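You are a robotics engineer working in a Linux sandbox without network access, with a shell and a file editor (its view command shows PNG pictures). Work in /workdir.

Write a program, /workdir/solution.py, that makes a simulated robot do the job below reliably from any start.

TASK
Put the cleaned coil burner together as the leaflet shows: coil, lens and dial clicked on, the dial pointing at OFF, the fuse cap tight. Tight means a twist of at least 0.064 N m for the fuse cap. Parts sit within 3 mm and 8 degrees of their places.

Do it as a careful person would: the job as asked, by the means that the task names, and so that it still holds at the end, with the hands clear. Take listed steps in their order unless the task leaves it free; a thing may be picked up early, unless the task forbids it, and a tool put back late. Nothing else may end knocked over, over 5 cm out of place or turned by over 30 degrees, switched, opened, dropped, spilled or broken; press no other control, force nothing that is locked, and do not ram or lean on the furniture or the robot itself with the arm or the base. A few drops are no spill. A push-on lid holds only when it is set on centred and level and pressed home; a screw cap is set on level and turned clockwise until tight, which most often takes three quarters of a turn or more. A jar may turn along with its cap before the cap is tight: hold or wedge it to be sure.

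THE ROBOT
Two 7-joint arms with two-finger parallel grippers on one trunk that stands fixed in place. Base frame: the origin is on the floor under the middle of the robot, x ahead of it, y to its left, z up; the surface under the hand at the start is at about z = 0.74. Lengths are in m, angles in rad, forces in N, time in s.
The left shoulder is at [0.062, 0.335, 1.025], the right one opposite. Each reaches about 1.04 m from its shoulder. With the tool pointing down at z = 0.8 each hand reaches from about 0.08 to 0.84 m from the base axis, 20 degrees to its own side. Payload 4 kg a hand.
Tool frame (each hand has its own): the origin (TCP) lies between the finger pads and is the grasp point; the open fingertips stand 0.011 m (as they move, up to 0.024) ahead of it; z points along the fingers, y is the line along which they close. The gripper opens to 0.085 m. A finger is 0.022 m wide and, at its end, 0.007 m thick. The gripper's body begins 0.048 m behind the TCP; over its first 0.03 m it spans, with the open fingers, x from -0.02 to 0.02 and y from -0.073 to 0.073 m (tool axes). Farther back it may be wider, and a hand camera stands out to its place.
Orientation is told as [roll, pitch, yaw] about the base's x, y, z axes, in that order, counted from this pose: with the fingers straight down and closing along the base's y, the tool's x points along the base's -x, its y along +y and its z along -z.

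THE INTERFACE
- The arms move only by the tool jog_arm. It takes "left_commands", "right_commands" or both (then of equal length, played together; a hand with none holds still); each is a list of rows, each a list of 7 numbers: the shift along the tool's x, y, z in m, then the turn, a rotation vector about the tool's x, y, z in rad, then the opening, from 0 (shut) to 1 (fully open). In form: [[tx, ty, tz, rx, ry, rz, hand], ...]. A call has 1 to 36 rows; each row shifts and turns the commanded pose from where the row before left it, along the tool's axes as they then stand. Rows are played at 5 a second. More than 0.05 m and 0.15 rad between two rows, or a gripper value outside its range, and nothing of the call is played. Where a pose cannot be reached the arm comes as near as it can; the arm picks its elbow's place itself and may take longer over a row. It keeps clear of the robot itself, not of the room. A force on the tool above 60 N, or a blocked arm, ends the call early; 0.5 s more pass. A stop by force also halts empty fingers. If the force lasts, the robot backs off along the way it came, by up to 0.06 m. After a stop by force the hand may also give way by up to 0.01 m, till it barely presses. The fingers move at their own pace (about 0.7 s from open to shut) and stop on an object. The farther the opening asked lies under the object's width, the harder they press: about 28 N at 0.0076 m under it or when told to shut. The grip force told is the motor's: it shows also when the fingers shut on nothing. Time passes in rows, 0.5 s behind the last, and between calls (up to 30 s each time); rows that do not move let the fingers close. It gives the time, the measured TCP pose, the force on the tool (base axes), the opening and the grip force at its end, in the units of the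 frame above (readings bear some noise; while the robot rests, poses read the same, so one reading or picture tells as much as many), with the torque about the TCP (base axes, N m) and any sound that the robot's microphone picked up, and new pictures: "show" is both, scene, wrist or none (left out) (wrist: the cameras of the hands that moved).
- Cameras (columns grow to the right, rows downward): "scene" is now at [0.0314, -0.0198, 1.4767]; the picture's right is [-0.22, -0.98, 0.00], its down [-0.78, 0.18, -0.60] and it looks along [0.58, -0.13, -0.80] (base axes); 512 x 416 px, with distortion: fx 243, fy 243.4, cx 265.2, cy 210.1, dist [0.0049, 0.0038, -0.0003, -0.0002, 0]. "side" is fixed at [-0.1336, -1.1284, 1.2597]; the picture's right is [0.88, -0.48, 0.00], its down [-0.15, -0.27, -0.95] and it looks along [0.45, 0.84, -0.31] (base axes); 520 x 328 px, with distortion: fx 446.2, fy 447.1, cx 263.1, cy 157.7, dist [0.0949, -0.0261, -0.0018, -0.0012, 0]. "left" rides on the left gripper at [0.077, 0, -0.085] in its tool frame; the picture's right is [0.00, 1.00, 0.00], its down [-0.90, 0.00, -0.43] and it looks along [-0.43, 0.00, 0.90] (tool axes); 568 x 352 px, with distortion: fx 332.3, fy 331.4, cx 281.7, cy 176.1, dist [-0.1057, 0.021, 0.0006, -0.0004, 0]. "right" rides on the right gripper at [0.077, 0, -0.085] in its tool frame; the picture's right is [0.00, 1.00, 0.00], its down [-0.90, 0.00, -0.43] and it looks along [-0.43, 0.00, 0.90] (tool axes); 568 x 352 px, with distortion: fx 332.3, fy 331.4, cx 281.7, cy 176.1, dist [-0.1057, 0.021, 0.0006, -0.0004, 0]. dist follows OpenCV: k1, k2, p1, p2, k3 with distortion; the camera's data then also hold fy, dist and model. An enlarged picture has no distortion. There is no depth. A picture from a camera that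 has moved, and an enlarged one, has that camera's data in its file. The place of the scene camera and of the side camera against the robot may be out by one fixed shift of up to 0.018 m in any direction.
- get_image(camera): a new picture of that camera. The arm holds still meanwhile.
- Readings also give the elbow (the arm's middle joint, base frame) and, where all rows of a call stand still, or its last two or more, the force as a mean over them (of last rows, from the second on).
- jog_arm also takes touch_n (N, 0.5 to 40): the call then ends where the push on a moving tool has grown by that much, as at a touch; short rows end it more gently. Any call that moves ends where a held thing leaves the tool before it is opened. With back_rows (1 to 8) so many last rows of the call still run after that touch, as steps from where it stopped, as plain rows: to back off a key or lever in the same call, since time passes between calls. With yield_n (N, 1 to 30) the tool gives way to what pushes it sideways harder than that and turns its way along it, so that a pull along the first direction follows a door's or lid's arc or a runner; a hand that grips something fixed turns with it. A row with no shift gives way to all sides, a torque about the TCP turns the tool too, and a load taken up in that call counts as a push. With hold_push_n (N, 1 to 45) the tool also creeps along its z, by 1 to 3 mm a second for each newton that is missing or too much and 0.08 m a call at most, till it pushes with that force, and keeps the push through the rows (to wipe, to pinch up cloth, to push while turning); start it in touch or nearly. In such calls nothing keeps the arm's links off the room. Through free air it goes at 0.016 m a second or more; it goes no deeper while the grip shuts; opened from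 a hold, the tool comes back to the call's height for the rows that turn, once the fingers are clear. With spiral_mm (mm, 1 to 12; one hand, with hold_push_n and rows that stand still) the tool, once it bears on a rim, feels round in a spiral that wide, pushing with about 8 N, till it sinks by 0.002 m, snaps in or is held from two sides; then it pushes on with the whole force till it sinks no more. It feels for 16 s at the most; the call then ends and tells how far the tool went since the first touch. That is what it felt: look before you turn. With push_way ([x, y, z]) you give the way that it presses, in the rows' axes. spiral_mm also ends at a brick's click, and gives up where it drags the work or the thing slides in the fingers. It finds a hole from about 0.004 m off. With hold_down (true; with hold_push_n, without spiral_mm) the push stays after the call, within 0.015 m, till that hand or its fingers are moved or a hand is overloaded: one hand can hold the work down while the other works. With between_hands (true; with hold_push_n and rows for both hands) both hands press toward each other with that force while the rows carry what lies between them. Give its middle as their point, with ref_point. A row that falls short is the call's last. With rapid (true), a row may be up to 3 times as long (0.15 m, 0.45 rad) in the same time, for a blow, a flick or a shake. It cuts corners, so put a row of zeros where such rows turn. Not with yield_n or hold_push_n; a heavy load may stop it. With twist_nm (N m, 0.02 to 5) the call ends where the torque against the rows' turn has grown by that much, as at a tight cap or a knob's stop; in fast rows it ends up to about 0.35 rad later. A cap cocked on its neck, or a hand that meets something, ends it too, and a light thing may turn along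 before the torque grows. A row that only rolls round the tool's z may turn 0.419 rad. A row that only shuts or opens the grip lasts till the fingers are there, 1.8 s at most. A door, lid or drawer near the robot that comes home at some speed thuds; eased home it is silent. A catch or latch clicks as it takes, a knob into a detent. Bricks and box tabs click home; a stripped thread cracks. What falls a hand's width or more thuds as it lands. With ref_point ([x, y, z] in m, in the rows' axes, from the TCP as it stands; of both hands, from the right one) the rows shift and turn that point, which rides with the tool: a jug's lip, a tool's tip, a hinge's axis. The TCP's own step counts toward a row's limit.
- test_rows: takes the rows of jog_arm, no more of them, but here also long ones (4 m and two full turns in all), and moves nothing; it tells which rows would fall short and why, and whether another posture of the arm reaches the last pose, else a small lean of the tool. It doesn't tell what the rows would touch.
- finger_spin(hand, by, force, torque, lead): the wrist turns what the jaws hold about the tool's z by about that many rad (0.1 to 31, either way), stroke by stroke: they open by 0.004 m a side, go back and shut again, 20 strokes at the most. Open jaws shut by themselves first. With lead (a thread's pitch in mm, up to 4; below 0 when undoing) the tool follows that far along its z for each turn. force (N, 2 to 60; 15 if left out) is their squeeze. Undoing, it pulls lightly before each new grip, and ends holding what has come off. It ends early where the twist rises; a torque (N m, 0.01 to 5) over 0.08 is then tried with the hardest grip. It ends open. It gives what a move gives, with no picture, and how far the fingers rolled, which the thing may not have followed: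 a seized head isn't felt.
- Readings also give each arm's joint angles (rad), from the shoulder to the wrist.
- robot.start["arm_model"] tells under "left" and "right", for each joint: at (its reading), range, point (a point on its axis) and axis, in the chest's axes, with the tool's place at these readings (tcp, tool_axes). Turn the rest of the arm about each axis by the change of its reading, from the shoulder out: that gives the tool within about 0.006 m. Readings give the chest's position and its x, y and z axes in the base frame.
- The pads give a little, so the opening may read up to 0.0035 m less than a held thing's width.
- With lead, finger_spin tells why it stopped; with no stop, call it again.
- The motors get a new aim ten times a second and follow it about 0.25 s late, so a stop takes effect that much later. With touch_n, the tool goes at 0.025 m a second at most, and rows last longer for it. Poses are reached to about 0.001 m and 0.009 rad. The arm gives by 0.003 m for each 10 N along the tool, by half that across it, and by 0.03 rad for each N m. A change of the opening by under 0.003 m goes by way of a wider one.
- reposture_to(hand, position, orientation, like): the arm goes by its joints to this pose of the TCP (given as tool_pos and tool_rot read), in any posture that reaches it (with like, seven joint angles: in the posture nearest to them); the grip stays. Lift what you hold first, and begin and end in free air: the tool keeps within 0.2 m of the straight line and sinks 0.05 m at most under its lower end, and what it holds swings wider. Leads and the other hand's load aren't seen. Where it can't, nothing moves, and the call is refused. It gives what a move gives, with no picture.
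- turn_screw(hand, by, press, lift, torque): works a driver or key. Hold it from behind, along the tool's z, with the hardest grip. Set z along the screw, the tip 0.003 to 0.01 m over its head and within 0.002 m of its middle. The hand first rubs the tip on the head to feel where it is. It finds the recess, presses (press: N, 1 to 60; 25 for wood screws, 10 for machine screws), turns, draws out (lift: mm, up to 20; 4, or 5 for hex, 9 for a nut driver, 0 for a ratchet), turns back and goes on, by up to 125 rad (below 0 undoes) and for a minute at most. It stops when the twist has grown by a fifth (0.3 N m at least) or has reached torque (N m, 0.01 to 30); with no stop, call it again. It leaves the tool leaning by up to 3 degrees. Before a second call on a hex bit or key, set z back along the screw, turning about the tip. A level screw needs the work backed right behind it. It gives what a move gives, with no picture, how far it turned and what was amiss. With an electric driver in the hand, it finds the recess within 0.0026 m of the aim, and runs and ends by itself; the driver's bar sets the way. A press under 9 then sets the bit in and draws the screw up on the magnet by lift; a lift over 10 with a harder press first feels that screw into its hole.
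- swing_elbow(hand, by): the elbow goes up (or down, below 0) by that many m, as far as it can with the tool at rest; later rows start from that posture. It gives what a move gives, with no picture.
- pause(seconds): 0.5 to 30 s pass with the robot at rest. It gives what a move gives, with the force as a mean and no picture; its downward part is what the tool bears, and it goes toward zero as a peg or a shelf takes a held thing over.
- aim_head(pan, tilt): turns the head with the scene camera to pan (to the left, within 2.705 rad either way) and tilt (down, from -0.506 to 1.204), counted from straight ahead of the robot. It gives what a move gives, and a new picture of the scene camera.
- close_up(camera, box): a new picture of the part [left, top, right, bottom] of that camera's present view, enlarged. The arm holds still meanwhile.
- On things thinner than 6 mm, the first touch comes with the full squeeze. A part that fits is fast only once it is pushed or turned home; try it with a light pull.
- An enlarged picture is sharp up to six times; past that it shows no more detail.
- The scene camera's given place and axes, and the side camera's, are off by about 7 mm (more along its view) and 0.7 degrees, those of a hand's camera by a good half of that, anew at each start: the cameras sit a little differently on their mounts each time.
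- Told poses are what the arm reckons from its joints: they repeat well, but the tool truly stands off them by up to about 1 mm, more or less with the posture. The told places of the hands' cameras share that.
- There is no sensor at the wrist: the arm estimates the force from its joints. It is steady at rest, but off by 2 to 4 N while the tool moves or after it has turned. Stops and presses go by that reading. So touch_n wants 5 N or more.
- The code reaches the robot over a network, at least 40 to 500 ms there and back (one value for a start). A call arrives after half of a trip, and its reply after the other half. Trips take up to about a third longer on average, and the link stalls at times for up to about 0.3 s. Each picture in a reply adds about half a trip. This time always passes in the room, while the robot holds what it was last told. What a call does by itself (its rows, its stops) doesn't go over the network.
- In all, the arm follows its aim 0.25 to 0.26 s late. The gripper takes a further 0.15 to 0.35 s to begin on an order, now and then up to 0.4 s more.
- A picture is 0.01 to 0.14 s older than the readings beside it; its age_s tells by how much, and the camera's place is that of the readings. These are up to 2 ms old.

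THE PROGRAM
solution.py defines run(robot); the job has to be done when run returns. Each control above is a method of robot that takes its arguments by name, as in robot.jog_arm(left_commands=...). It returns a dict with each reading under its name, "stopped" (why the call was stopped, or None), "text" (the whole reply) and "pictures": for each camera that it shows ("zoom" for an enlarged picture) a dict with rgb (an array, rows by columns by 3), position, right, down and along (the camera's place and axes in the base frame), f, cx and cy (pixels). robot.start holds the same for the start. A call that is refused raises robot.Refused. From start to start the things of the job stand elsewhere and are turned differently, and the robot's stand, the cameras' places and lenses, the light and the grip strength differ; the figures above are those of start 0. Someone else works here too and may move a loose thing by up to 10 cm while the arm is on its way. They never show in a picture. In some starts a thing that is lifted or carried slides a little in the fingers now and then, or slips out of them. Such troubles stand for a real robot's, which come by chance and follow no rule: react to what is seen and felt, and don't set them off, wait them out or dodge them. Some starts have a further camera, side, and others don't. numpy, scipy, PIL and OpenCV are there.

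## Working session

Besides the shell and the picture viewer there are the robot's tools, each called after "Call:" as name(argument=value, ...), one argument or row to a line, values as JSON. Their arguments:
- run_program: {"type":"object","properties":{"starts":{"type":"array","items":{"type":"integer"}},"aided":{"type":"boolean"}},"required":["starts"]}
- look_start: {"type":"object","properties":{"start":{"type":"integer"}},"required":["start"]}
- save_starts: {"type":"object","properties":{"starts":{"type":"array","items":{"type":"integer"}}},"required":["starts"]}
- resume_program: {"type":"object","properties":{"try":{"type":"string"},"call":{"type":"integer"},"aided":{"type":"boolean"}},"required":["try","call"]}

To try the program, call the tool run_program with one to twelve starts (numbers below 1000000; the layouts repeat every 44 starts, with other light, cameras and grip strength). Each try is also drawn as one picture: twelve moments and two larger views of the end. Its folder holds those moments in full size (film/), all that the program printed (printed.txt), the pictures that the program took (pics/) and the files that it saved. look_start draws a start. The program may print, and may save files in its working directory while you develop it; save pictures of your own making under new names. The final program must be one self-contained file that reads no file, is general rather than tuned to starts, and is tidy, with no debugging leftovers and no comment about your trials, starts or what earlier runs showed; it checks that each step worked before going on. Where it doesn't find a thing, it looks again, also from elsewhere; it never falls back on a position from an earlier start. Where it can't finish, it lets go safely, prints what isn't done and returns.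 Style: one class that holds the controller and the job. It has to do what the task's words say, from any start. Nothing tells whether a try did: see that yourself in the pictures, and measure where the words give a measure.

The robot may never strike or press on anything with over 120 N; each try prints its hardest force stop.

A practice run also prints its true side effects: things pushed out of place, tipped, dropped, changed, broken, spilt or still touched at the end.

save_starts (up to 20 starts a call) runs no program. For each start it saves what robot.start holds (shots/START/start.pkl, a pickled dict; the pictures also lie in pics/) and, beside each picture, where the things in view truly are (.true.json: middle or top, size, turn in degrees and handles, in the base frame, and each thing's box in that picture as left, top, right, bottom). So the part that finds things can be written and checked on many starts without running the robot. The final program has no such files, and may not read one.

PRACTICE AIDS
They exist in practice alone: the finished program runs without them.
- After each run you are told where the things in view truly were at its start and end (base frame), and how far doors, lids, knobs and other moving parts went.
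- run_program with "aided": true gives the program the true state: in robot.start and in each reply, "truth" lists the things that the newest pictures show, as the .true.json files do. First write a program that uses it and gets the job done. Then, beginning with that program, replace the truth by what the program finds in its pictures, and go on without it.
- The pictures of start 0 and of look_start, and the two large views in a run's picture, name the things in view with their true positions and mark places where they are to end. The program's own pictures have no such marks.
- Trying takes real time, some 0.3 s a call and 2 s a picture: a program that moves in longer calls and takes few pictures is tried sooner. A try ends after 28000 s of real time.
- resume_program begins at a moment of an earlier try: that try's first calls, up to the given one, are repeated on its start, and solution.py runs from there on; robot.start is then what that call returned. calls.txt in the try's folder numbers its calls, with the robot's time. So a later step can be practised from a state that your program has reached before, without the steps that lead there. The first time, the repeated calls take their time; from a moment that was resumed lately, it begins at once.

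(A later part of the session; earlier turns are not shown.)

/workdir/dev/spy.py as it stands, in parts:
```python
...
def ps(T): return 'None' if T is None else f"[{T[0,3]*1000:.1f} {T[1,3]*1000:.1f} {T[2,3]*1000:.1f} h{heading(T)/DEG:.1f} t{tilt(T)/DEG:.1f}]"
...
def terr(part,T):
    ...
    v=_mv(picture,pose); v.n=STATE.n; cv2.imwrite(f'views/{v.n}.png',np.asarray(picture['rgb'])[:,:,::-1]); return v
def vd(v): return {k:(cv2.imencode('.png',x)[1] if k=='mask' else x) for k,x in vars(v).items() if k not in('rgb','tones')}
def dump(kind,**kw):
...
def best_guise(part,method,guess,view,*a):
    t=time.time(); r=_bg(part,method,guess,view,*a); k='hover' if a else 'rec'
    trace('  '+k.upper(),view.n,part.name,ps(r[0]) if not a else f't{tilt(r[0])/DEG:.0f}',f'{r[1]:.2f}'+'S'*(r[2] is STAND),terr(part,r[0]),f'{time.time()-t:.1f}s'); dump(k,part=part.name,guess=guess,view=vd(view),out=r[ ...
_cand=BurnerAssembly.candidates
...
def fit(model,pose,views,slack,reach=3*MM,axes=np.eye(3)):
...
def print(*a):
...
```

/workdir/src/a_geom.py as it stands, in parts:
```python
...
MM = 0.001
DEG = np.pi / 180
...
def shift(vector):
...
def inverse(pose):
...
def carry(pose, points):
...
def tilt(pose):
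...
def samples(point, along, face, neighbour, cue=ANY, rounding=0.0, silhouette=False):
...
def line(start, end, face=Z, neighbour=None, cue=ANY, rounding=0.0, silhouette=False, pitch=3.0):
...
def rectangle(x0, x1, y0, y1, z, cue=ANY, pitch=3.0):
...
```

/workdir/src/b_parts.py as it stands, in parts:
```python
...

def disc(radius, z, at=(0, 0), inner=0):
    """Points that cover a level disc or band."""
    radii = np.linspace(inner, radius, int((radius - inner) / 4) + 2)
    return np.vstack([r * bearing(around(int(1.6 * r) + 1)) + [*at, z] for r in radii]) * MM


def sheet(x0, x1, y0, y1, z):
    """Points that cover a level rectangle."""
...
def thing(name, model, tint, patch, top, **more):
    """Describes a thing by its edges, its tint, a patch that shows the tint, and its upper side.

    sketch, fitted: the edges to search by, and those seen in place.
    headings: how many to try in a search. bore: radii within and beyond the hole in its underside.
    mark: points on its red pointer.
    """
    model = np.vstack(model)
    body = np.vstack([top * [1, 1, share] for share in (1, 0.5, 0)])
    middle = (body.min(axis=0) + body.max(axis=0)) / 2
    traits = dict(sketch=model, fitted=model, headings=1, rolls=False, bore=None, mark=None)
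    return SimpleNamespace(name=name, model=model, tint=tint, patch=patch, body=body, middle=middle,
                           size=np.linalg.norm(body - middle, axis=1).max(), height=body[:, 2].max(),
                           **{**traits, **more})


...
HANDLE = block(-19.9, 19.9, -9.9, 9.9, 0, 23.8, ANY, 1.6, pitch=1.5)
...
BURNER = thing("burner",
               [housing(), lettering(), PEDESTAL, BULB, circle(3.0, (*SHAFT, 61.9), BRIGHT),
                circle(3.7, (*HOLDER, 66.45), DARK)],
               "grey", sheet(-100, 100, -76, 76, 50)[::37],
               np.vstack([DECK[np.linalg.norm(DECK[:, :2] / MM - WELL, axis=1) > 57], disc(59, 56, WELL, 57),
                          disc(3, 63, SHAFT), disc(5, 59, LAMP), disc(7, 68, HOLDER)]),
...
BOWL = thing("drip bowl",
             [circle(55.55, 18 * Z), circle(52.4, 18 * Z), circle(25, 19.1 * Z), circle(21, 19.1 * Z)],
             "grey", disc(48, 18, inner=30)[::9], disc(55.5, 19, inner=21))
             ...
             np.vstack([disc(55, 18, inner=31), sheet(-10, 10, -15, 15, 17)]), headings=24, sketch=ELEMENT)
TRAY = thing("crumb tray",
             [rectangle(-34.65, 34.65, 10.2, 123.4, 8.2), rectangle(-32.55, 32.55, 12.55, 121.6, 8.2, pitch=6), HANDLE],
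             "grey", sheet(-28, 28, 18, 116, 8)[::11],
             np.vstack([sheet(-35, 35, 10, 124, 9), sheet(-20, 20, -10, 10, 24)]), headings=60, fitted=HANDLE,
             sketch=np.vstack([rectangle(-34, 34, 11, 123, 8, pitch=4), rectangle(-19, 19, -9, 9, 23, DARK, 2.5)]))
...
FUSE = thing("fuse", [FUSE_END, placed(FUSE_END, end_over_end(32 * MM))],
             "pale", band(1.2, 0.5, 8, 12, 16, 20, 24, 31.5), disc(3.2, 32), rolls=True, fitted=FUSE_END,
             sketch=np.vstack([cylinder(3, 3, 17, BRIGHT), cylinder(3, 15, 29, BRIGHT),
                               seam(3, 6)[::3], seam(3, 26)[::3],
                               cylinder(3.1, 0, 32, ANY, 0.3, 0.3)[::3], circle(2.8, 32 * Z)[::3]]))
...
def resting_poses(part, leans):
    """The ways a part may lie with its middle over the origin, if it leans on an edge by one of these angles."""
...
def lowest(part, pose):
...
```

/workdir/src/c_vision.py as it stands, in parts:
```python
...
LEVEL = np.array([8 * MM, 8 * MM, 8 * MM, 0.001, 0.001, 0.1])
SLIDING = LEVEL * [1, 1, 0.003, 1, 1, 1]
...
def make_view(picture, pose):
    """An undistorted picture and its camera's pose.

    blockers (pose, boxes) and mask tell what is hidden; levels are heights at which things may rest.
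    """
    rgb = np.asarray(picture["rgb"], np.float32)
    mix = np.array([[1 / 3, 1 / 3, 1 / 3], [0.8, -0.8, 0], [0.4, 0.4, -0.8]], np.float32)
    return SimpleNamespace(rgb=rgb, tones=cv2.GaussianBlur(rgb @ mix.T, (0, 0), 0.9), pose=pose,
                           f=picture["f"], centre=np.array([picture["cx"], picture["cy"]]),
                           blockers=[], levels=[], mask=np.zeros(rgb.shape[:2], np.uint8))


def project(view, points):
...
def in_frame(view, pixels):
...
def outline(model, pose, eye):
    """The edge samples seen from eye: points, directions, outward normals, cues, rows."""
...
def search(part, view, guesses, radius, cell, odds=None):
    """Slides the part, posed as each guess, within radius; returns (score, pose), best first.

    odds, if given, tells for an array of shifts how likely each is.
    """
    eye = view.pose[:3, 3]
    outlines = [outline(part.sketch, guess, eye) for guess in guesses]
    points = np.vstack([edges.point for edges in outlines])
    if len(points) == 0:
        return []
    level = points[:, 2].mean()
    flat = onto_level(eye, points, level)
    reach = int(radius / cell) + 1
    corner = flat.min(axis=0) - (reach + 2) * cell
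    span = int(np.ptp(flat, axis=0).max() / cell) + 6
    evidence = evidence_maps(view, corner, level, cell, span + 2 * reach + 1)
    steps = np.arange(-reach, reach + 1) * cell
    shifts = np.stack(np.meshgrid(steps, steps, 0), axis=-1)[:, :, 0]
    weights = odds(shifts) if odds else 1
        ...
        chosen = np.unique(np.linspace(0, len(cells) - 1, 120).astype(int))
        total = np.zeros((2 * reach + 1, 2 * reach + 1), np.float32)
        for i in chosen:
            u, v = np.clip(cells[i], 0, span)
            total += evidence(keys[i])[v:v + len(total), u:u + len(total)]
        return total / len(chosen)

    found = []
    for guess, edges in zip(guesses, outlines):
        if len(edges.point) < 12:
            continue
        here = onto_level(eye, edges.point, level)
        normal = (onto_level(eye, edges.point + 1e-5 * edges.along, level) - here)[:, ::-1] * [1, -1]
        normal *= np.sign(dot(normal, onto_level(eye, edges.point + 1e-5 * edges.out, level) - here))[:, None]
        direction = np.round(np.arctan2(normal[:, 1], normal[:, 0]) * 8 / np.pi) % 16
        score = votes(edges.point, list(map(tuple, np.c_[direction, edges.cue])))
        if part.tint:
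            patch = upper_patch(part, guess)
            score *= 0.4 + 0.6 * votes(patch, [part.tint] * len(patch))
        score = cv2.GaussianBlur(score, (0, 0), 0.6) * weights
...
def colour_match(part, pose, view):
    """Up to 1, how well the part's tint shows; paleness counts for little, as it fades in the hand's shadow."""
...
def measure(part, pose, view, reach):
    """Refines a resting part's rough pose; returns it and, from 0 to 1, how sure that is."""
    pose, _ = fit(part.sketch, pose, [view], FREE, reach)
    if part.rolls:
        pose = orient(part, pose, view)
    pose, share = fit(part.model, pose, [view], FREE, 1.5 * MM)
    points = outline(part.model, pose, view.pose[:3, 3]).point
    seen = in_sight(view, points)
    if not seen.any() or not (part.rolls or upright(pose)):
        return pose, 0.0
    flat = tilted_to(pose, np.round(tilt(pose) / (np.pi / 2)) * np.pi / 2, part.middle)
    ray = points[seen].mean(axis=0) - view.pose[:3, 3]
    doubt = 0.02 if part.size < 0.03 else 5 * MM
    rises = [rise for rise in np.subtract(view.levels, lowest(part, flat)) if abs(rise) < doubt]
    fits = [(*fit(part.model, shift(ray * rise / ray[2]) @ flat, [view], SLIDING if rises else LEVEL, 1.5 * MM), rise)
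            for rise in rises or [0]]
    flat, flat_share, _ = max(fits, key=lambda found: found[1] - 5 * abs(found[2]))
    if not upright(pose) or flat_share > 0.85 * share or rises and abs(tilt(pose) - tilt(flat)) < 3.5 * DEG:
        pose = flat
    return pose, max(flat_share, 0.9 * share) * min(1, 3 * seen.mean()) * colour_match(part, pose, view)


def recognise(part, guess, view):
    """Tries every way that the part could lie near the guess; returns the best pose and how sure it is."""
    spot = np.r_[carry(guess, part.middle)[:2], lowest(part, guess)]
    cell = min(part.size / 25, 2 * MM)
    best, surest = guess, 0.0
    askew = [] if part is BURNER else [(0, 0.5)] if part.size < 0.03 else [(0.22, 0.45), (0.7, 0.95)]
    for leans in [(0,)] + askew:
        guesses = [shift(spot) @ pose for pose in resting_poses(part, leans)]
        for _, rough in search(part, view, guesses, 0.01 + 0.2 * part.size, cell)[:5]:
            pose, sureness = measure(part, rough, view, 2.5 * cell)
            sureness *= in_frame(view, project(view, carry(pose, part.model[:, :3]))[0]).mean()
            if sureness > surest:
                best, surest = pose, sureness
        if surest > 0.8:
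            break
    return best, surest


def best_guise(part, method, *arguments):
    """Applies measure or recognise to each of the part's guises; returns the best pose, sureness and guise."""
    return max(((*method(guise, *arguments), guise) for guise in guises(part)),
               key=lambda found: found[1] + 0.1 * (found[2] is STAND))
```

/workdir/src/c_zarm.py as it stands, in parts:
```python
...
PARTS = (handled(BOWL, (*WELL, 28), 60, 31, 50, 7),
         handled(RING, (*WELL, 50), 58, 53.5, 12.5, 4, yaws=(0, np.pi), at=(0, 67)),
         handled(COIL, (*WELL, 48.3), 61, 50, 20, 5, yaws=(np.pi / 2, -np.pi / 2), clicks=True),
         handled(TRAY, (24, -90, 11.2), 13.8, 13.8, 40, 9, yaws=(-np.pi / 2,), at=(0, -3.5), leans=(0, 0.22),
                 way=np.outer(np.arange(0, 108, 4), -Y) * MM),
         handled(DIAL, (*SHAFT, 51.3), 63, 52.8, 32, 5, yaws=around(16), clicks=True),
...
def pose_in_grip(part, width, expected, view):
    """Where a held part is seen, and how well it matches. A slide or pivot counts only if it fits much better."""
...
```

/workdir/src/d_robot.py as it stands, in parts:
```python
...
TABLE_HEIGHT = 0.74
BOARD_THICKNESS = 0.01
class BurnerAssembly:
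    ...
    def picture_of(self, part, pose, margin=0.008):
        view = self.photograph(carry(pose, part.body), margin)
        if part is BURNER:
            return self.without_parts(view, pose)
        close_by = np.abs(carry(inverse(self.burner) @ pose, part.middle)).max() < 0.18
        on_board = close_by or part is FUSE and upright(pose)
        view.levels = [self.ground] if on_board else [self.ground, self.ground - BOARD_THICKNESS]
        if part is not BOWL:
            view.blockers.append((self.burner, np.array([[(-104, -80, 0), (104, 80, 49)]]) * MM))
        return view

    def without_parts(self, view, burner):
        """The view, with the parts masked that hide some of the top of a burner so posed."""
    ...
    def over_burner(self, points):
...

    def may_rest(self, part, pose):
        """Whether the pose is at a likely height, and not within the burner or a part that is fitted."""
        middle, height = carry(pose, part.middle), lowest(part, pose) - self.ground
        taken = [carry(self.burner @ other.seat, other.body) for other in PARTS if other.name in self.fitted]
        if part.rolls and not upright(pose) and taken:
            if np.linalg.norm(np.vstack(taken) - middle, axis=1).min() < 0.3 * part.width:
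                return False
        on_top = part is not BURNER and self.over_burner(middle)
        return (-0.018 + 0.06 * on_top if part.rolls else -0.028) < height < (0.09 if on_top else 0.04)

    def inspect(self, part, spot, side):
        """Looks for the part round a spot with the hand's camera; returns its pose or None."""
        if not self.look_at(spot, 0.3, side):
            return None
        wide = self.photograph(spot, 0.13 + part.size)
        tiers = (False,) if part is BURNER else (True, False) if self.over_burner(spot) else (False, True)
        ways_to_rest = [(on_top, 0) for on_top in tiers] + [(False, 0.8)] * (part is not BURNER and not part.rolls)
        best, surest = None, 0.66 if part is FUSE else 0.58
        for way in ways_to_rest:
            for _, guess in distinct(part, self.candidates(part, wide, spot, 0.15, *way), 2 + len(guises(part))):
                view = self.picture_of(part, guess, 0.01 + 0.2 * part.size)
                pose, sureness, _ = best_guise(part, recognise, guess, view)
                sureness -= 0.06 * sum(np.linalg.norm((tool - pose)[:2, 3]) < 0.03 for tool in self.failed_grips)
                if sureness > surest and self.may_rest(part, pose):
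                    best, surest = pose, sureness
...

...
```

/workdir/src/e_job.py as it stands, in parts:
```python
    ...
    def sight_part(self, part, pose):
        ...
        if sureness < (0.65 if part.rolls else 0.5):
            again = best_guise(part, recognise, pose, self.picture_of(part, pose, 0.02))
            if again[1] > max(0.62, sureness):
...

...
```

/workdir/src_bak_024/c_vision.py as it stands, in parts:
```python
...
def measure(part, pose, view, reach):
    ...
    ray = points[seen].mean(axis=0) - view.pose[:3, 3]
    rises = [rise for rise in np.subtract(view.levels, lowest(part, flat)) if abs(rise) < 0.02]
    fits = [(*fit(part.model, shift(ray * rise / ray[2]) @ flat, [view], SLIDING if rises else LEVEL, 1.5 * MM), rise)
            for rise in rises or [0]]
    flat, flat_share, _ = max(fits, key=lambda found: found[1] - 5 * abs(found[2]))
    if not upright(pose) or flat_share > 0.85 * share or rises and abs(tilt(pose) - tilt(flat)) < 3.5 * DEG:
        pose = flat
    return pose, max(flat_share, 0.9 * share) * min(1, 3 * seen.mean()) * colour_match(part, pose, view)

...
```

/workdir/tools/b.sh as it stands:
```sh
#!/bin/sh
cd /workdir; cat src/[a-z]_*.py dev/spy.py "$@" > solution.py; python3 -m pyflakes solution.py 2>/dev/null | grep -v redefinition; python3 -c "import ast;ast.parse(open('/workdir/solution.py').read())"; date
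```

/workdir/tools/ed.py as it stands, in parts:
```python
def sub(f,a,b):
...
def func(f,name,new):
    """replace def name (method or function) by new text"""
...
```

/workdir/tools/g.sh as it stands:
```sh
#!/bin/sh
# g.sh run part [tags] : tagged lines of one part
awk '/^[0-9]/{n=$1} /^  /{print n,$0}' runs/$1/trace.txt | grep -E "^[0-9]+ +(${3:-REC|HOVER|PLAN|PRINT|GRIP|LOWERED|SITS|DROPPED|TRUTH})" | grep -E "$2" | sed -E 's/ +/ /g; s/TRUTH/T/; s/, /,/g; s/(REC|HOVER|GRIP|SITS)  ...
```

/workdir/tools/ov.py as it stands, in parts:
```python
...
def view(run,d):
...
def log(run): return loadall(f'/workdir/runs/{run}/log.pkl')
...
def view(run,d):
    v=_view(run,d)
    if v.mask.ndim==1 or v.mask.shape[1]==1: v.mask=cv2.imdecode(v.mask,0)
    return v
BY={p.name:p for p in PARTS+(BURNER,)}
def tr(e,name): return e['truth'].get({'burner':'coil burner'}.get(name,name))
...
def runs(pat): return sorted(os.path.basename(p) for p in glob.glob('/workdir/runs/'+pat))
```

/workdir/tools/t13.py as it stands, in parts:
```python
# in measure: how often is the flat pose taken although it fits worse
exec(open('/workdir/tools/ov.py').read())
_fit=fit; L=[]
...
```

```bash
cd /workdir && python3 tools/v1.py 028_start70:205 028_start70:246 028_start70:287 028_start70:215
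```

```text
(no output)
```

View /workdir/v/a.png

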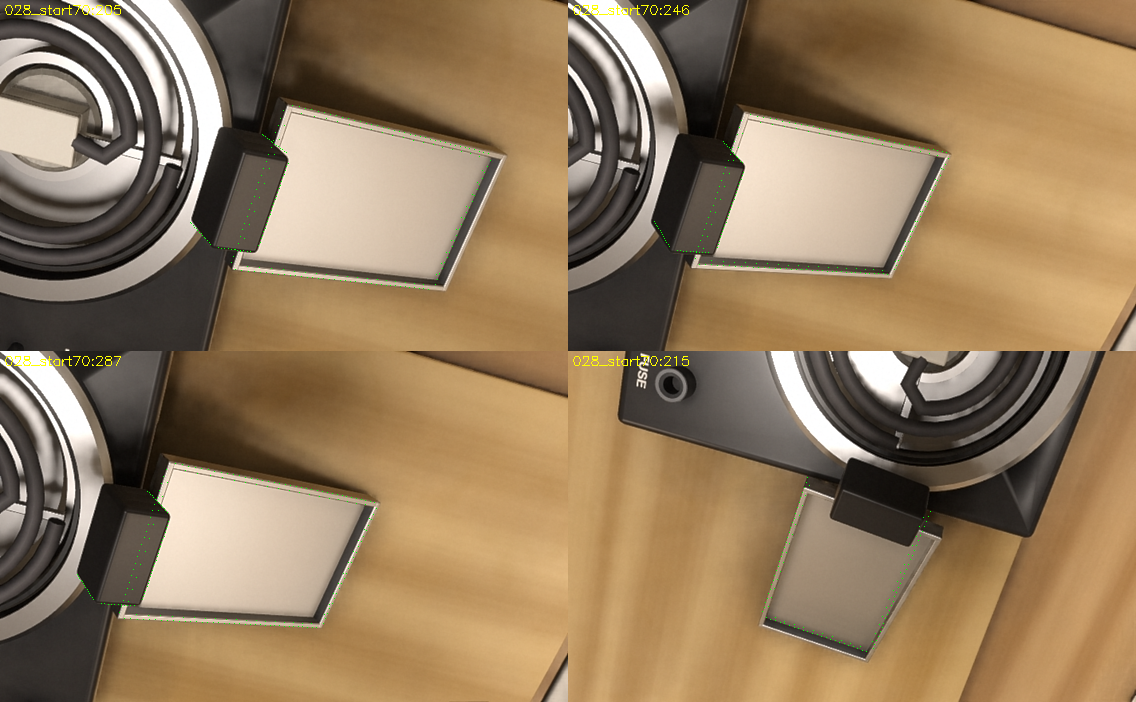

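```bash
cd /workdir && cat > /tmp/e7.py <<'EOF'
exec(open('/workdir/tools/ed.py').read())
sub('c','''    outlines = [outline(part.sketch, guess, eye) for guess in guesses]
    points = np.vstack([edges.point for edges in outlines])
    if len(points) == 0:
        return []
''','''    outlines = [(guess, edges) for guess in guesses for edges in [outline(part.sketch, guess, eye)]
                if len(edges.point) > 12 and np.abs(edges.point[:, 2] - eye[2]).min() > 0.03]
    if not outlines:
        return []
    points = np.vstack([edges.point for _, edges in outlines])
''')
sub('c','''    for guess, edges in zip(guesses, outlines):
        if len(edges.point) < 12:
            continue
''','''    for guess, edges in outlines:
''')
sub('c','''    blockers (pose, boxes) and mask tell what is hidden; levels are heights at which things may rest.''','''    blockers (pose, boxes) and mask tell what is hidden. Of the thing sought,
    levels are the heights at which it may rest, and allows tells if a pose is possible.''')
sub('c','''blockers=[], levels=[], mask=np.zeros(rgb.shape[:2], np.uint8))''','''blockers=[], mask=np.zeros(rgb.shape[:2], np.uint8), levels=[], allows=lambda _: True)''')
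sub('c','''    return pose, max(flat_share, 0.9 * share) * min(1, 3 * seen.mean()) * colour_match(part, pose, view)''','''    sureness = max(flat_share, 0.9 * share) * min(1, 3 * seen.mean()) * colour_match(part, pose, view)
    return pose, sureness * view.allows(pose)''')
func('c','recognise','''def recognise(part, guess, view):
    """Tries every way that the part could lie near the guess; returns the best pose and how sure it is."""
    def best_of(roughs, best):
        for rough in roughs:
            pose, sureness = measure(part, rough, view, 2.5 * cell)
            sureness *= in_frame(view, project(view, carry(pose, part.model[:, :3]))[0]).mean()
            best = (pose, sureness) if sureness > best[1] else best
        return best

    spot = np.r_[carry(guess, part.middle)[:2], lowest(part, guess)]
    cell = min(part.size / 25, 2 * MM)
    found = guess, 0.0
    askew = [] if part is BURNER else [(0, 0.5)] if part.small else [(0.22, 0.45), (0.7, 0.95)]
    for leans in [(0,)] + askew:
        guesses = [shift(spot) @ pose for pose in resting_poses(part, leans)]
        found = best_of([pose for _, pose in search(part, view, guesses, 0.01 + 0.2 * part.size, cell)[:5]], found)
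        if 0.4 < found[1] < 0.8 and not part.small:
            found = best_of([shift(Z * rise * MM) @ found[0] for rise in (-8, -4, 4, 8)], found)
        if found[1] > 0.8:
            break
    return found
''')
sub('c','''    doubt = 0.02 if part.size < 0.03 else 5 * MM''','''    doubt = 0.02 if part.small else 5 * MM''')
sub('b','''    traits = dict(sketch=model, fitted=model, headings=1, rolls=False, bore=None, mark=None)
    return SimpleNamespace(name=name, model=model, tint=tint, patch=patch, body=body, middle=middle,
                           size=np.linalg.norm(body - middle, axis=1).max(), height=body[:, 2].max(),
                           **{**traits, **more})''','''    size = np.linalg.norm(body - middle, axis=1).max()
    traits = dict(sketch=model, fitted=model, headings=1, rolls=False, bore=None, mark=None)
    return SimpleNamespace(name=name, model=model, tint=tint, patch=patch, body=body, middle=middle,
                           size=size, small=size < 0.03, height=body[:, 2].max(), **{**traits, **more})''')
func('d','may_rest','''    def may_rest(self, part, pose):
        """Whether the pose is at a likely height, and not within the burner or a part that is fitted."""
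        middle, grip_top = carry(pose, [part.middle, part.at + Z * part.height])
        height, on_top = lowest(part, pose) - self.ground, self.over_burner(middle)
        if part.rolls:
            taken = [carry(self.burner @ other.seat, other.body) for other in PARTS
                     if other.name in self.fitted and other is not FUSE]
            is_free = height > -0.018 + 0.06 * on_top and all(
                np.linalg.norm(points - middle, axis=1).min() > 0.3 * part.width for points in taken)
        else:
            is_sunk = self.over_burner(grip_top) and grip_top[2] < self.ground + 0.04
            is_free = height > -0.028 and not is_sunk
        return is_free and height < (0.09 if on_top else 0.04)
''')
sub('d','''if sureness > surest and self.may_rest(part, pose):''','''if sureness > surest:''')
sub('d','''        if part is not BOWL:
            view.blockers''','''        view.allows = lambda found: self.may_rest(part, found)
        if part is not BOWL:
            view.blockers''')
sub('d','''        if part is BURNER:
            return self.without_parts(view, pose)''','''        if part is BURNER:
            view.allows = lambda found: abs(found[2, 3] - TABLE_HEIGHT - BOARD_THICKNESS) < 0.03
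            return self.without_parts(view, pose)''')
sub('/workdir/dev/spy.py',"if k not in('rgb','tones')}","if k not in('rgb','tones','allows')}")
EOF
python3 /tmp/e7.py; cat > tools/t14.py <<'EOF'
# t14.py run part from to : recognise again, with may_rest
exec(open('/workdir/tools/ov.py').read())
import time
class A(BurnerAssembly):
    def __init__(s): pass
run=sys.argv[1]; a=A()
for e in log(run):
    if e['kind']=='cand': a.places=e['places']
    if e['part'].split()[-1]!=sys.argv[2] or e['kind']!='rec' or not int(sys.argv[3])<=e['view']['n']<=int(sys.argv[4]): continue
    p=BY[e['part']]; a.fitted=[q.name for q in PARTS[:[q.name for q in PARTS].index(p.name)]]
    v=view(run,e['view']); v.allows=lambda T:a.may_rest(p,T); t=time.time(); T,s,_=best_guise(p,recognise,e['guess'],v)
    print(v.n,f"{e['out'][1]:.2f} -> {s:.2f}",terr(e,T),round(tilt(T)/DEG),ps(inverse(a.burner)@T),f'{time.time()-t:.1f}s')
EOF
export OMP_NUM_THREADS=1; python3 tools/t14.py 028_start70 tray 200 260 > /tmp/a.txt & OMP_NUM_THREADS=1 python3 tools/t14.py 028_start50 dial 190 330 > /tmp/b.txt; wait; cat /tmp/a.txt; awk '$4>.5' /tmp/b.txt
```

```text
204 0.53 -> 0.47 [ -2.7    7.72 -13.31] 13 [17.2 -60.4 31.9 h178.6 t13.5] 14.0s
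205 0.57 -> 0.62 [ -1.99  -0.52 -10.82] 31 [21.5 -72.0 51.9 h175.1 t30.8] 7.6s
206 0.53 -> 0.44 [-0.06 20.31  1.69] 0 [16.5 -49.1 33.6 h-178.0 t0.0] 8.2s
207 0.37 -> 0.37 [-73.47 121.87  36.67] 12 [-56.8 -60.2 63.1 h-5.1 t12.0] 7.3s
208 0.46 -> 0.46 [ 34.69 172.69   3.76] 0 [110.0 46.4 35.6 h90.0 t0.0] 7.9s
209 0.42 -> 0.46 [48.36 92.81 27.87] 0 [66.8 -90.5 59.7 h0.0 t0.0] 8.1s
210 0.56 -> 0.49 [ -2.04   8.19 -10.69] 14 [18.1 -60.0 34.5 h178.4 t13.6] 7.1s
211 0.55 -> 0.43 [ -2.89   3.7  -15.51] 20 [18.7 -65.0 35.7 h176.5 t19.6] 6.7s
212 0.49 -> 0.51 [ -2.71   9.67 -14.13] 18 [18.7 -58.8 35.1 h176.7 t17.9] 7.2s
215 0.71 -> 0.66 [ 0.44 -1.7  -7.84] 31 [23.5 -73.3 55.3 h175.5 t31.3] 7.5s
227 0.66 -> 0.62 [ 0.38 -3.93 -9.64] 28 [23.8 -75.1 49.9 h175.4 t28.2] 6.4s
239 0.62 -> 0.62 [-1.09 -1.57 -7.79] 28 [21.7 -72.9 52.4 h175.4 t28.1] 6.2s
240 0.53 -> 0.46 [ -1.72   4.55 -10.34] 19 [19.2 -64.7 40.2 h177.1 t18.9] 7.7s
241 0.26 -> 0.26 [-100.06  153.35    6.37] 41 [-106.6 0.9 4.1 h-45.7 t40.6] 6.0s
242 0.37 -> 0.37 [ 51.11 106.7   43.09] 29 [71.1 -67.3 52.6 h-9.0 t29.3] 7.6s
243 0.36 -> 0.36 [-92.37 133.18   4.02] 0 [-74.2 63.0 36.0 h-179.8 t0.0] 6.7s
244 0.49 -> 0.53 [ 0.92 82.3  49.55] 90 [26.9 -102.5 92.3 h-94.2 t90.0] 7.2s
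245 0.59 -> 0.73 [-0.15 -0.73 -2.66] 29 [23.0 -72.3 58.4 h175.5 t29.0] 7.3s
246 0.64 -> 0.73 [ 0.03 -1.3  -1.86] 28 [22.9 -72.6 58.3 h175.6 t28.1] 8.0s
247 0.64 -> 0.70 [-0.25 -0.75 -2.61] 29 [22.9 -72.3 58.5 h175.5 t29.0] 8.4s
250 0.68 -> 0.55 [ 1.51  9.19 -3.31] 24 [25.1 -61.1 52.7 h175.1 t23.9] 8.1s
251 0.62 -> 0.62 [ 0.31 -4.26 -9.82] 28 [23.5 -75.6 50.4 h175.3 t28.1] 8.2s
252 0.69 -> 0.52 [ 1.53 13.59  1.03] 0 [25.1 -56.7 33.0 h175.0 t0.0] 8.2s
253 0.47 -> 0.37 [ 1.94 49.07 35.18] 27 [20.3 -20.9 67.4 h174.1 t27.0] 10.0s
254 0.41 -> 0.41 [35.8  96.46 67.65] 90 [44.2 -23.6 54.6 h44.4 t90.0] 7.8s
255 0.32 -> 0.32 [-34.15  75.    50.8 ] 41 [-71.8 -36.6 96.2 h-106.7 t41.4] 5.7s
256 0.62 -> 0.62 [  0.89  -4.24 -10.01] 28 [24.1 -75.6 50.2 h175.3 t28.1] 5.3s
257 0.71 -> 0.67 [  2.87  18.15 -14.8 ] 0 [26.4 -52.1 17.1 h174.9 t0.0] 4.6s
252 0.59 -> 0.59 [ 325.15 -131.31  749.37] 90 [33.3 -73.6 55.8 h-0.0 t90.0] 1.3s
```

```bash
cd /workdir && cat > tools/t15.py <<'EOF'
exec(open('/workdir/tools/ov.py').read())
def walls(x0,x1,y0,y1,z,inward,pitch=4):
    c=[(x0,y0,z),(x1,y0,z),(x1,y1,z),(x0,y1,z)]; s=[-X,-Y,X,Y]
    return [line(c[i-1],c[i],s[i]*(-1 if inward else 1),pitch=pitch) for i in (0,2,3)]
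E=[(run,e) for run in runs('02[1-4]*') for e in log(run) if e['part']=='crumb tray' and e['kind'] in('rec',) and e['out'][1]>.8 and tr(e,'crumb tray')['tilt']==0]
print(len(E))
for name,M in (('floor',walls(-32.55,32.55,12.55,121.6,2,True)),('foot',walls(-34.65,34.65,10.2,123.4,0,False))):
  for k,m in enumerate(M):
    out=[]
    for run,e in E:
        v=view(run,e['view']); T,s=fit(m,e['out'][0],[v],np.array([1e-5,1e-5,5e-3,1e-4,1e-4,1e-4]),1.0*MM)
        if s>0: out.append(f"{(T[2,3]-e['out'][0][2,3])*1000:.1f}/{s:.1f}")
    print(name,k,*out)
EOF
OMP_NUM_THREADS=1 python3 tools/t15.py
```

```text
49
floor 0 -0.2/1.0 -1.6/1.0 -0.2/1.0 -0.5/1.0 -0.3/1.0 -0.6/1.0 -1.5/1.0 0.2/1.0 0.2/1.0 0.1/1.0 -0.2/1.0 0.2/1.0 0.2/1.0 -1.0/0.7 -0.7/0.8 -0.4/1.0 -0.1/1.0
floor 1 -0.4/1.0 -0.2/1.0 -0.6/1.0 -1.3/1.0 -0.6/1.0 -1.3/1.0
floor 2 -0.9/1.0 -0.6/1.0 -0.6/1.0 5.2/1.0 -0.4/0.3 -0.5/1.0 -0.9/1.0 -0.6/1.0 -0.7/1.0 0.1/1.0 -0.3/1.0 -0.5/1.0
foot 0
foot 1
foot 2 -1.4/0.2
```

```bash
cd /workdir && cat > tools/t16.py <<'EOF'
# tray statistics over logged views
exec(open('/workdir/tools/ov.py').read())
from collections import defaultdict
S=defaultdict(list)
for run in runs(sys.argv[1]):
    for e in log(run):
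        if e['part']!='crumb tray' or e['kind'] not in('rec','hover','grip') or run=='028_start70': continue
        if not np.abs(terr(e,e['out'][0])).max()<5 or (run=='022_start25' and e['n']>200): continue
        v=view(run,e['view']); v.allows=lambda T:True
        T,s=recognise(TRAY,e['guess'],v) if e['kind']=='rec' else measure(TRAY,e['guess'],v,2.5*MM) if e['kind']=='hover' else pose_in_grip(TRAY,.04,e['guess'],v)
        S[e['kind']].append([s,*np.abs(terr(e,T)),abs(tilt(T)/DEG-tr(e,'crumb tray')['tilt'])])
for k,x in S.items(): x=np.array(x); print(k,len(x),np.percentile(x[:,0],[0,10,50]),'mean',x[:,1:].mean(0),'max',x[:,1:].max(0))
EOF
export OMP_NUM_THREADS=1; python3 tools/t16.py '02[1-8]*' > /tmp/a.txt & sleep 5; cat > /tmp/e8.py <<'EOF'
exec(open('/workdir/tools/ed.py').read())
sub('b','''TRAY = thing("crumb tray",
             [rectangle(-34.65, 34.65, 10.2, 123.4, 8.2), rectangle(-32.55, 32.55, 12.55, 121.6, 8.2, pitch=6), HANDLE],
             "grey", sheet(-28, 28, 18, 116, 8)[::11],''','''TRAY = thing("crumb tray", [pan(), HANDLE], "grey", sheet(-28, 28, 18, 116, 8)[::11],''')
sub('b','''def disc(radius''','''def pan():
    """The tray's rim, but for what its handle may hide, and the lines where its walls meet its floor."""
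    inner = rectangle(-32.55, 32.55, 12.55, 121.6, 8.2, pitch=6)
    inward = np.cross(Z, inner[:, 3:6])
    edges = np.vstack([rectangle(-34.65, 34.65, 10.2, 123.4, 8.2), inner,
                       samples(inner[:, :3] / MM - 6.6 * Z, inner[:, 3:6], inward, inward)])
    return edges[(np.abs(edges[:, 0]) > 0.026) | (edges[:, 1] > 0.02)]


def disc(radius''')
EOF
python3 /tmp/e8.py; OMP_NUM_THREADS=1 python3 tools/t16.py '02[1-8]*' > /tmp/b.txt; wait; cat /tmp/a.txt /tmp/b.txt;  OMP_NUM_THREADS=1 python3 tools/t14.py 028_start70 tray 200 260 | awk '$4>.5'
```

```text
rec 57 [0.69 0.87 0.96] mean [0.47 0.54 0.61 0.01] max [1.34 1.66 9.35 0.16]
hover 56 [0.57 0.68 0.84] mean [0.57 0.39 0.47 0.06] max [2.22 1.55 2.57 2.66]
grip 43 [0.66 0.74 0.81] mean [0.41 0.58 0.4  0.38] max [1.25 2.58 1.1  1.11]
rec 57 [0.78 0.88 0.95] mean [0.48 0.55 0.6  0.01] max [1.34 1.63 9.34 0.13]
hover 56 [0.61 0.72 0.88] mean [0.55 0.42 0.47 0.06] max [2.6  1.53 2.69 2.69]
grip 43 [0.67 0.79 0.87] mean [0.41 0.63 0.39 0.38] max [1.25 2.69 1.04 1.11]
205 0.57 -> 0.65 [-0.51  0.42 -3.39] 32 [23.8 -71.5 60.3 h174.8 t31.9] 7.3s
210 0.56 -> 0.53 [0.82 8.1  1.83] 18 [22.2 -60.4 51.2 h176.8 t18.0] 6.7s
212 0.49 -> 0.66 [-0.39 -1.26 -2.78] 29 [22.8 -72.2 58.5 h175.3 t29.2] 6.4s
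215 0.71 -> 0.71 [0.57 1.39 1.36] 32 [23.3 -70.5 65.4 h175.4 t32.2] 6.3s
227 0.66 -> 0.66 [ 0.39 -3.88 -9.53] 28 [23.8 -75.1 50.1 h175.4 t28.2] 6.1s
239 0.62 -> 0.60 [-1.09 -1.57 -7.79] 28 [21.7 -72.9 52.4 h175.4 t28.1] 6.2s
240 0.53 -> 0.56 [1.65 3.88 3.71] 27 [23.9 -66.9 62.3 h175.8 t26.5] 6.2s
245 0.59 -> 0.78 [-0.15 -0.73 -2.66] 29 [23.0 -72.3 58.4 h175.5 t29.0] 8.5s
246 0.64 -> 0.82 [ 0.02 -1.31 -1.89] 28 [22.9 -72.6 58.3 h175.6 t28.1] 4.7s
247 0.64 -> 0.75 [-0.25 -0.75 -2.61] 29 [22.9 -72.3 58.5 h175.5 t29.0] 8.5s
250 0.68 -> 0.59 [ 1.5   9.22 -3.23] 24 [25.1 -61.1 52.8 h175.1 t23.9] 8.4s
251 0.62 -> 0.68 [ 0.31 -4.32 -9.9 ] 28 [23.5 -75.6 50.3 h175.3 t28.1] 8.2s
252 0.69 -> 0.61 [  2.25  17.48 -15.57] 0 [25.9 -52.8 16.4 h174.8 t0.0] 7.5s
256 0.62 -> 0.67 [  0.89  -4.27 -10.06] 28 [24.0 -75.6 50.1 h175.3 t28.1] 8.0s
257 0.71 -> 0.68 [  0.82  -4.03 -10.01] 28 [23.9 -75.4 50.3 h175.4 t28.2] 8.0s
```

```bash
cd /workdir && cat > /tmp/e9.py <<'EOF'
exec(open('/workdir/tools/ed.py').read())
sub('d','''middle, grip_top = carry(pose, [part.middle, part.at + Z * part.height])''','''middle, grip = carry(pose, [part.middle, part.at + Z * part.height / 2])''')
sub('d','''is_sunk = self.over_burner(grip_top) and grip_top[2] < self.ground + 0.04''','''is_sunk = part is not BOWL and self.over_burner(grip) and grip[2] < self.ground + 0.045''')
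sub('/workdir/tools/t16.py','''        S[e['kind']].append''','''        if np.abs(terr(e,T)).max()>2.5: print(run,v.n,e['kind'],f'{s:.2f}',terr(e,T),'was',f"{e['out'][1]:.2f}",terr(e,e['out'][0]),v.levels)
        S[e['kind']].append''')
EOF
python3 /tmp/e9.py;  OMP_NUM_THREADS=1 python3 tools/t16.py '02[1-8]*'
```

```text
024_start65 163 rec 0.83 [ 1.02 -1.55 -9.34] was 0.98 [-0.28  0.07 -0.29] [np.float64(0.7497011247778215)]
027_start68 209 hover 0.61 [-0.65  1.53 -2.69] was 0.60 [-0.65  1.55 -2.57] [np.float64(0.7499486592814698)]
028_start48 198 grip 0.67 [-0.32  2.69 -0.11] was 0.72 [-0.41  2.58  0.1 ] [np.float64(0.750614628970456), np.float64(0.740614628970456)]
028_start66 135 hover 0.61 [-2.6   1.04 -0.75] was 0.64 [-2.07  0.62 -0.75] [np.float64(0.7492477845125598), np.float64(0.7392477845125598)]
rec 57 [0.78 0.88 0.95] mean [0.48 0.55 0.6  0.01] max [1.34 1.63 9.34 0.13]
hover 56 [0.61 0.72 0.88] mean [0.55 0.42 0.47 0.06] max [2.6  1.53 2.69 2.69]
grip 43 [0.67 0.79 0.87] mean [0.41 0.63 0.39 0.38] max [1.25 2.69 1.04 1.11]
```

```bash
cd /workdir && cat > /tmp/e10.py <<'EOF'
exec(open('/workdir/tools/ed.py').read())
sub('c','''    doubt = 0.02 if part.small else 5 * MM
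    rises = [rise for rise in np.subtract(view.levels, lowest(part, flat)) if abs(rise) < doubt]
    fits = [(*fit(part.model, shift(ray * rise / ray[2]) @ flat, [view], SLIDING if rises else LEVEL, 1.5 * MM), rise)
            for rise in rises or [0]]
    flat, flat_share, _ = max(fits, key=lambda found: found[1] - 5 * abs(found[2]))
''','''    rises = [rise for rise in np.subtract(view.levels, lowest(part, flat)) if abs(rise) < 0.02]
    fits = [(5 * abs(rise), *fit(part.model, shift(ray * rise / ray[2]) @ flat, [view], SLIDING, 1.5 * MM))
            for rise in rises]
    if not (rises and part.small):
        fits.append((0.25, *fit(part.model, flat, [view], LEVEL, 1.5 * MM)))
    _, flat, flat_share = max(fits, key=lambda found: found[2] - found[0])
''')
EOF
python3 /tmp/e10.py; sed -i 's/^    if v.mask.ndim==1 or/    v.allows=lambda T:True\n    if v.mask.ndim==1 or/' tools/ov.py; export OMP_NUM_THREADS=1; python3 tools/t16.py '02[1-8]*' > /tmp/a.txt & OMP_NUM_THREADS=1 python3 tools/t8.py '02[46]*' bowl ring > /tmp/b.txt; wait; cat /tmp/a.txt /tmp/b.txt; tools/g.sh 028_start48 'tray|PUSH|burner' 'HOVER|PLAN|PRINT|DROPPED|TRUTH|PUSH|GRIP' | head -50
```

```text
027_start68 209 hover 0.61 [-0.65  1.53 -2.69] was 0.60 [-0.65  1.55 -2.57] [np.float64(0.7499486592814698)]
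028_start48 198 grip 0.67 [-0.32  2.69 -0.11] was 0.72 [-0.41  2.58  0.1 ] [np.float64(0.750614628970456), np.float64(0.740614628970456)]
028_start66 135 hover 0.61 [-2.6   1.04 -0.75] was 0.64 [-2.07  0.62 -0.75] [np.float64(0.7492477845125598), np.float64(0.7392477845125598)]
rec 57 [0.78 0.89 0.95] mean [0.46 0.52 0.45 0.01] max [1.34 1.63 1.37 0.13]
hover 56 [0.61 0.72 0.88] mean [0.55 0.42 0.47 0.06] max [2.6  1.53 2.69 2.69]
grip 43 [0.67 0.79 0.87] mean [0.41 0.63 0.39 0.38] max [1.25 2.69 1.04 1.11]
026_start67 81 hover drip bowl 0.28 [ -2.61   6.08 -10.29] 0 0 was 0.28 [ -2.61   6.08 -10.29]
('drip bowl', 'hover') 16 [0.28 0.82 0.93] false 1 [0.12]
('drip bowl', 'rec') 18 [0.85 0.88 0.97] false 1 [0.34]
('trim ring', 'hover') 14 [0.87 0.87 0.98] false 0 []
('trim ring', 'rec') 13 [0.87 0.88 0.98] false 3 [0.32 0.33 0.89]
165 PLAN tray right cost 2.45 seat False yaw -2.86 tilt 0.22 yaw -1.57 tilt 0.22
169 HOVER tray t0 0.74 err(0.7 0.0 0.5 t0 h0)
171 T tray [0.301,-0.233,0.762] -155.0 0 [0.75,0.774]
172 PRINT The tray: stopped in row 10 (right hand): the held thing left the tool; the commanded pose is now the measured one.
189 PLAN tray right cost 2.64 seat False yaw -2.71 tilt 0.45 yaw -1.57 tilt 0.45
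193 HOVER tray t0 0.75 err(2.2 0.6 0.6 t0 h-1)
196 T tray [0.462,-0.158,0.842] -90.0 0 [0.829,0.854]
198 GRIP tray 0.72/0.72 [-0.4,0.2,0.1,-0.4,-1.7,-7.3] err(-0.4 2.6 0.1 t0 h0)
198 T tray [0.462,-0.158,0.77] -90.0 0 [0.757,0.782]
199 T tray [0.463,-0.158,0.762] -90.0 0 [0.75,0.774]
218 PLAN tray right cost 0.03 seat True yaw -1.57 tilt 0.00 yaw -1.57 tilt 0.00
222 HOVER tray t0 0.71 err(0.5 0.9 0.6 t0 h-0)
224 T tray [0.475,-0.103,0.842] -90.0 0 [0.83,0.854]
226 GRIP tray 0.75/0.75 [-0.2,-0.1,1.0,1.0,4.5,-2.1] err(-0.5 0.1 -0.7 t0 h0)
226 T tray [0.476,-0.103,0.777] -90.0 0 [0.765,0.789]
228 T tray [0.476,-0.102,0.762] -90.0 0 [0.75,0.774]
233 T tray [0.476,-0.104,0.764] -91.0 0 [0.752,0.777]
234 T tray [0.476,-0.101,0.766] -91.0 0 [0.753,0.778]
235 T tray [0.475,-0.099,0.765] -91.0 0 [0.753,0.778]
236 T tray [0.475,-0.097,0.765] -91.0 0 [0.753,0.777]
238 T tray [0.475,-0.092,0.765] -91.0 1 [0.752,0.778]
238 T coil burner [0.452,0.058,0.784] -90.0 0 [0.75,0.818]
239 T tray [0.476,-0.089,0.765] -91.0 1 [0.751,0.778]
241 PUSH 15 False slid [-0.03 5.3 ] 0.87 off 5.7 err(-0.1 1.1 10.5 t1 h1)
241 T tray [0.476,-0.098,0.765] -91.0 0 [0.753,0.777]
242 T tray [0.476,-0.098,0.762] -91.0 0 [0.75,0.774]
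248 T tray [0.475,-0.097,0.779] -90.0 0 [0.766,0.791]
249 T tray [0.476,-0.098,0.777] -90.0 0 [0.765,0.79]
251 T tray [0.475,-0.095,0.777] -90.0 0 [0.765,0.789]
252 T tray [0.476,-0.093,0.778] -90.0 0 [0.766,0.79]
255 T tray [0.475,-0.077,0.777] -90.0 0 [0.765,0.789]
257 PUSH 15 True slid [-0.01 0.02] 0.87 off 0.8 err(-0.4 0.7 0.6 t0 h1)
258 T tray [0.476,-0.063,0.777] -91.0 0 [0.765,0.789]
260 PUSH 14 True slid [-0.02 -0. ] 0.88 off 0.7 err(0.0 0.7 0.9 t0 h1)
261 T tray [0.476,-0.038,0.777] -91.0 0 [0.765,0.789]
263 PUSH 25 True slid [0.01 0.03] 0.87 off 0.7 err(0.6 0.5 0.9 t0 h1)
264 T tray [0.475,-0.004,0.777] -91.0 0 [0.764,0.789]
266 PUSH 35 True slid [0.09 0.09] 0.87 off 0.7 err(0.5 0.8 1.0 t0 h1)
267 T tray [0.475,0.026,0.777] -90.0 0 [0.765,0.789]
269 PUSH 32 True slid [0.16 0.3 ] 0.84 off 0.7 err(0.6 1.2 1.0 t0 h-0)
269 T tray [0.475,0.026,0.773] -90.0 0 [0.761,0.785]
521 PRINT The burner is assembled.
```

```bash
cd /workdir && awk 'length>120{print FILENAME": "FNR}' src/*.py; tools/b.sh
```

```text
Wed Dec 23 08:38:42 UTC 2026
```

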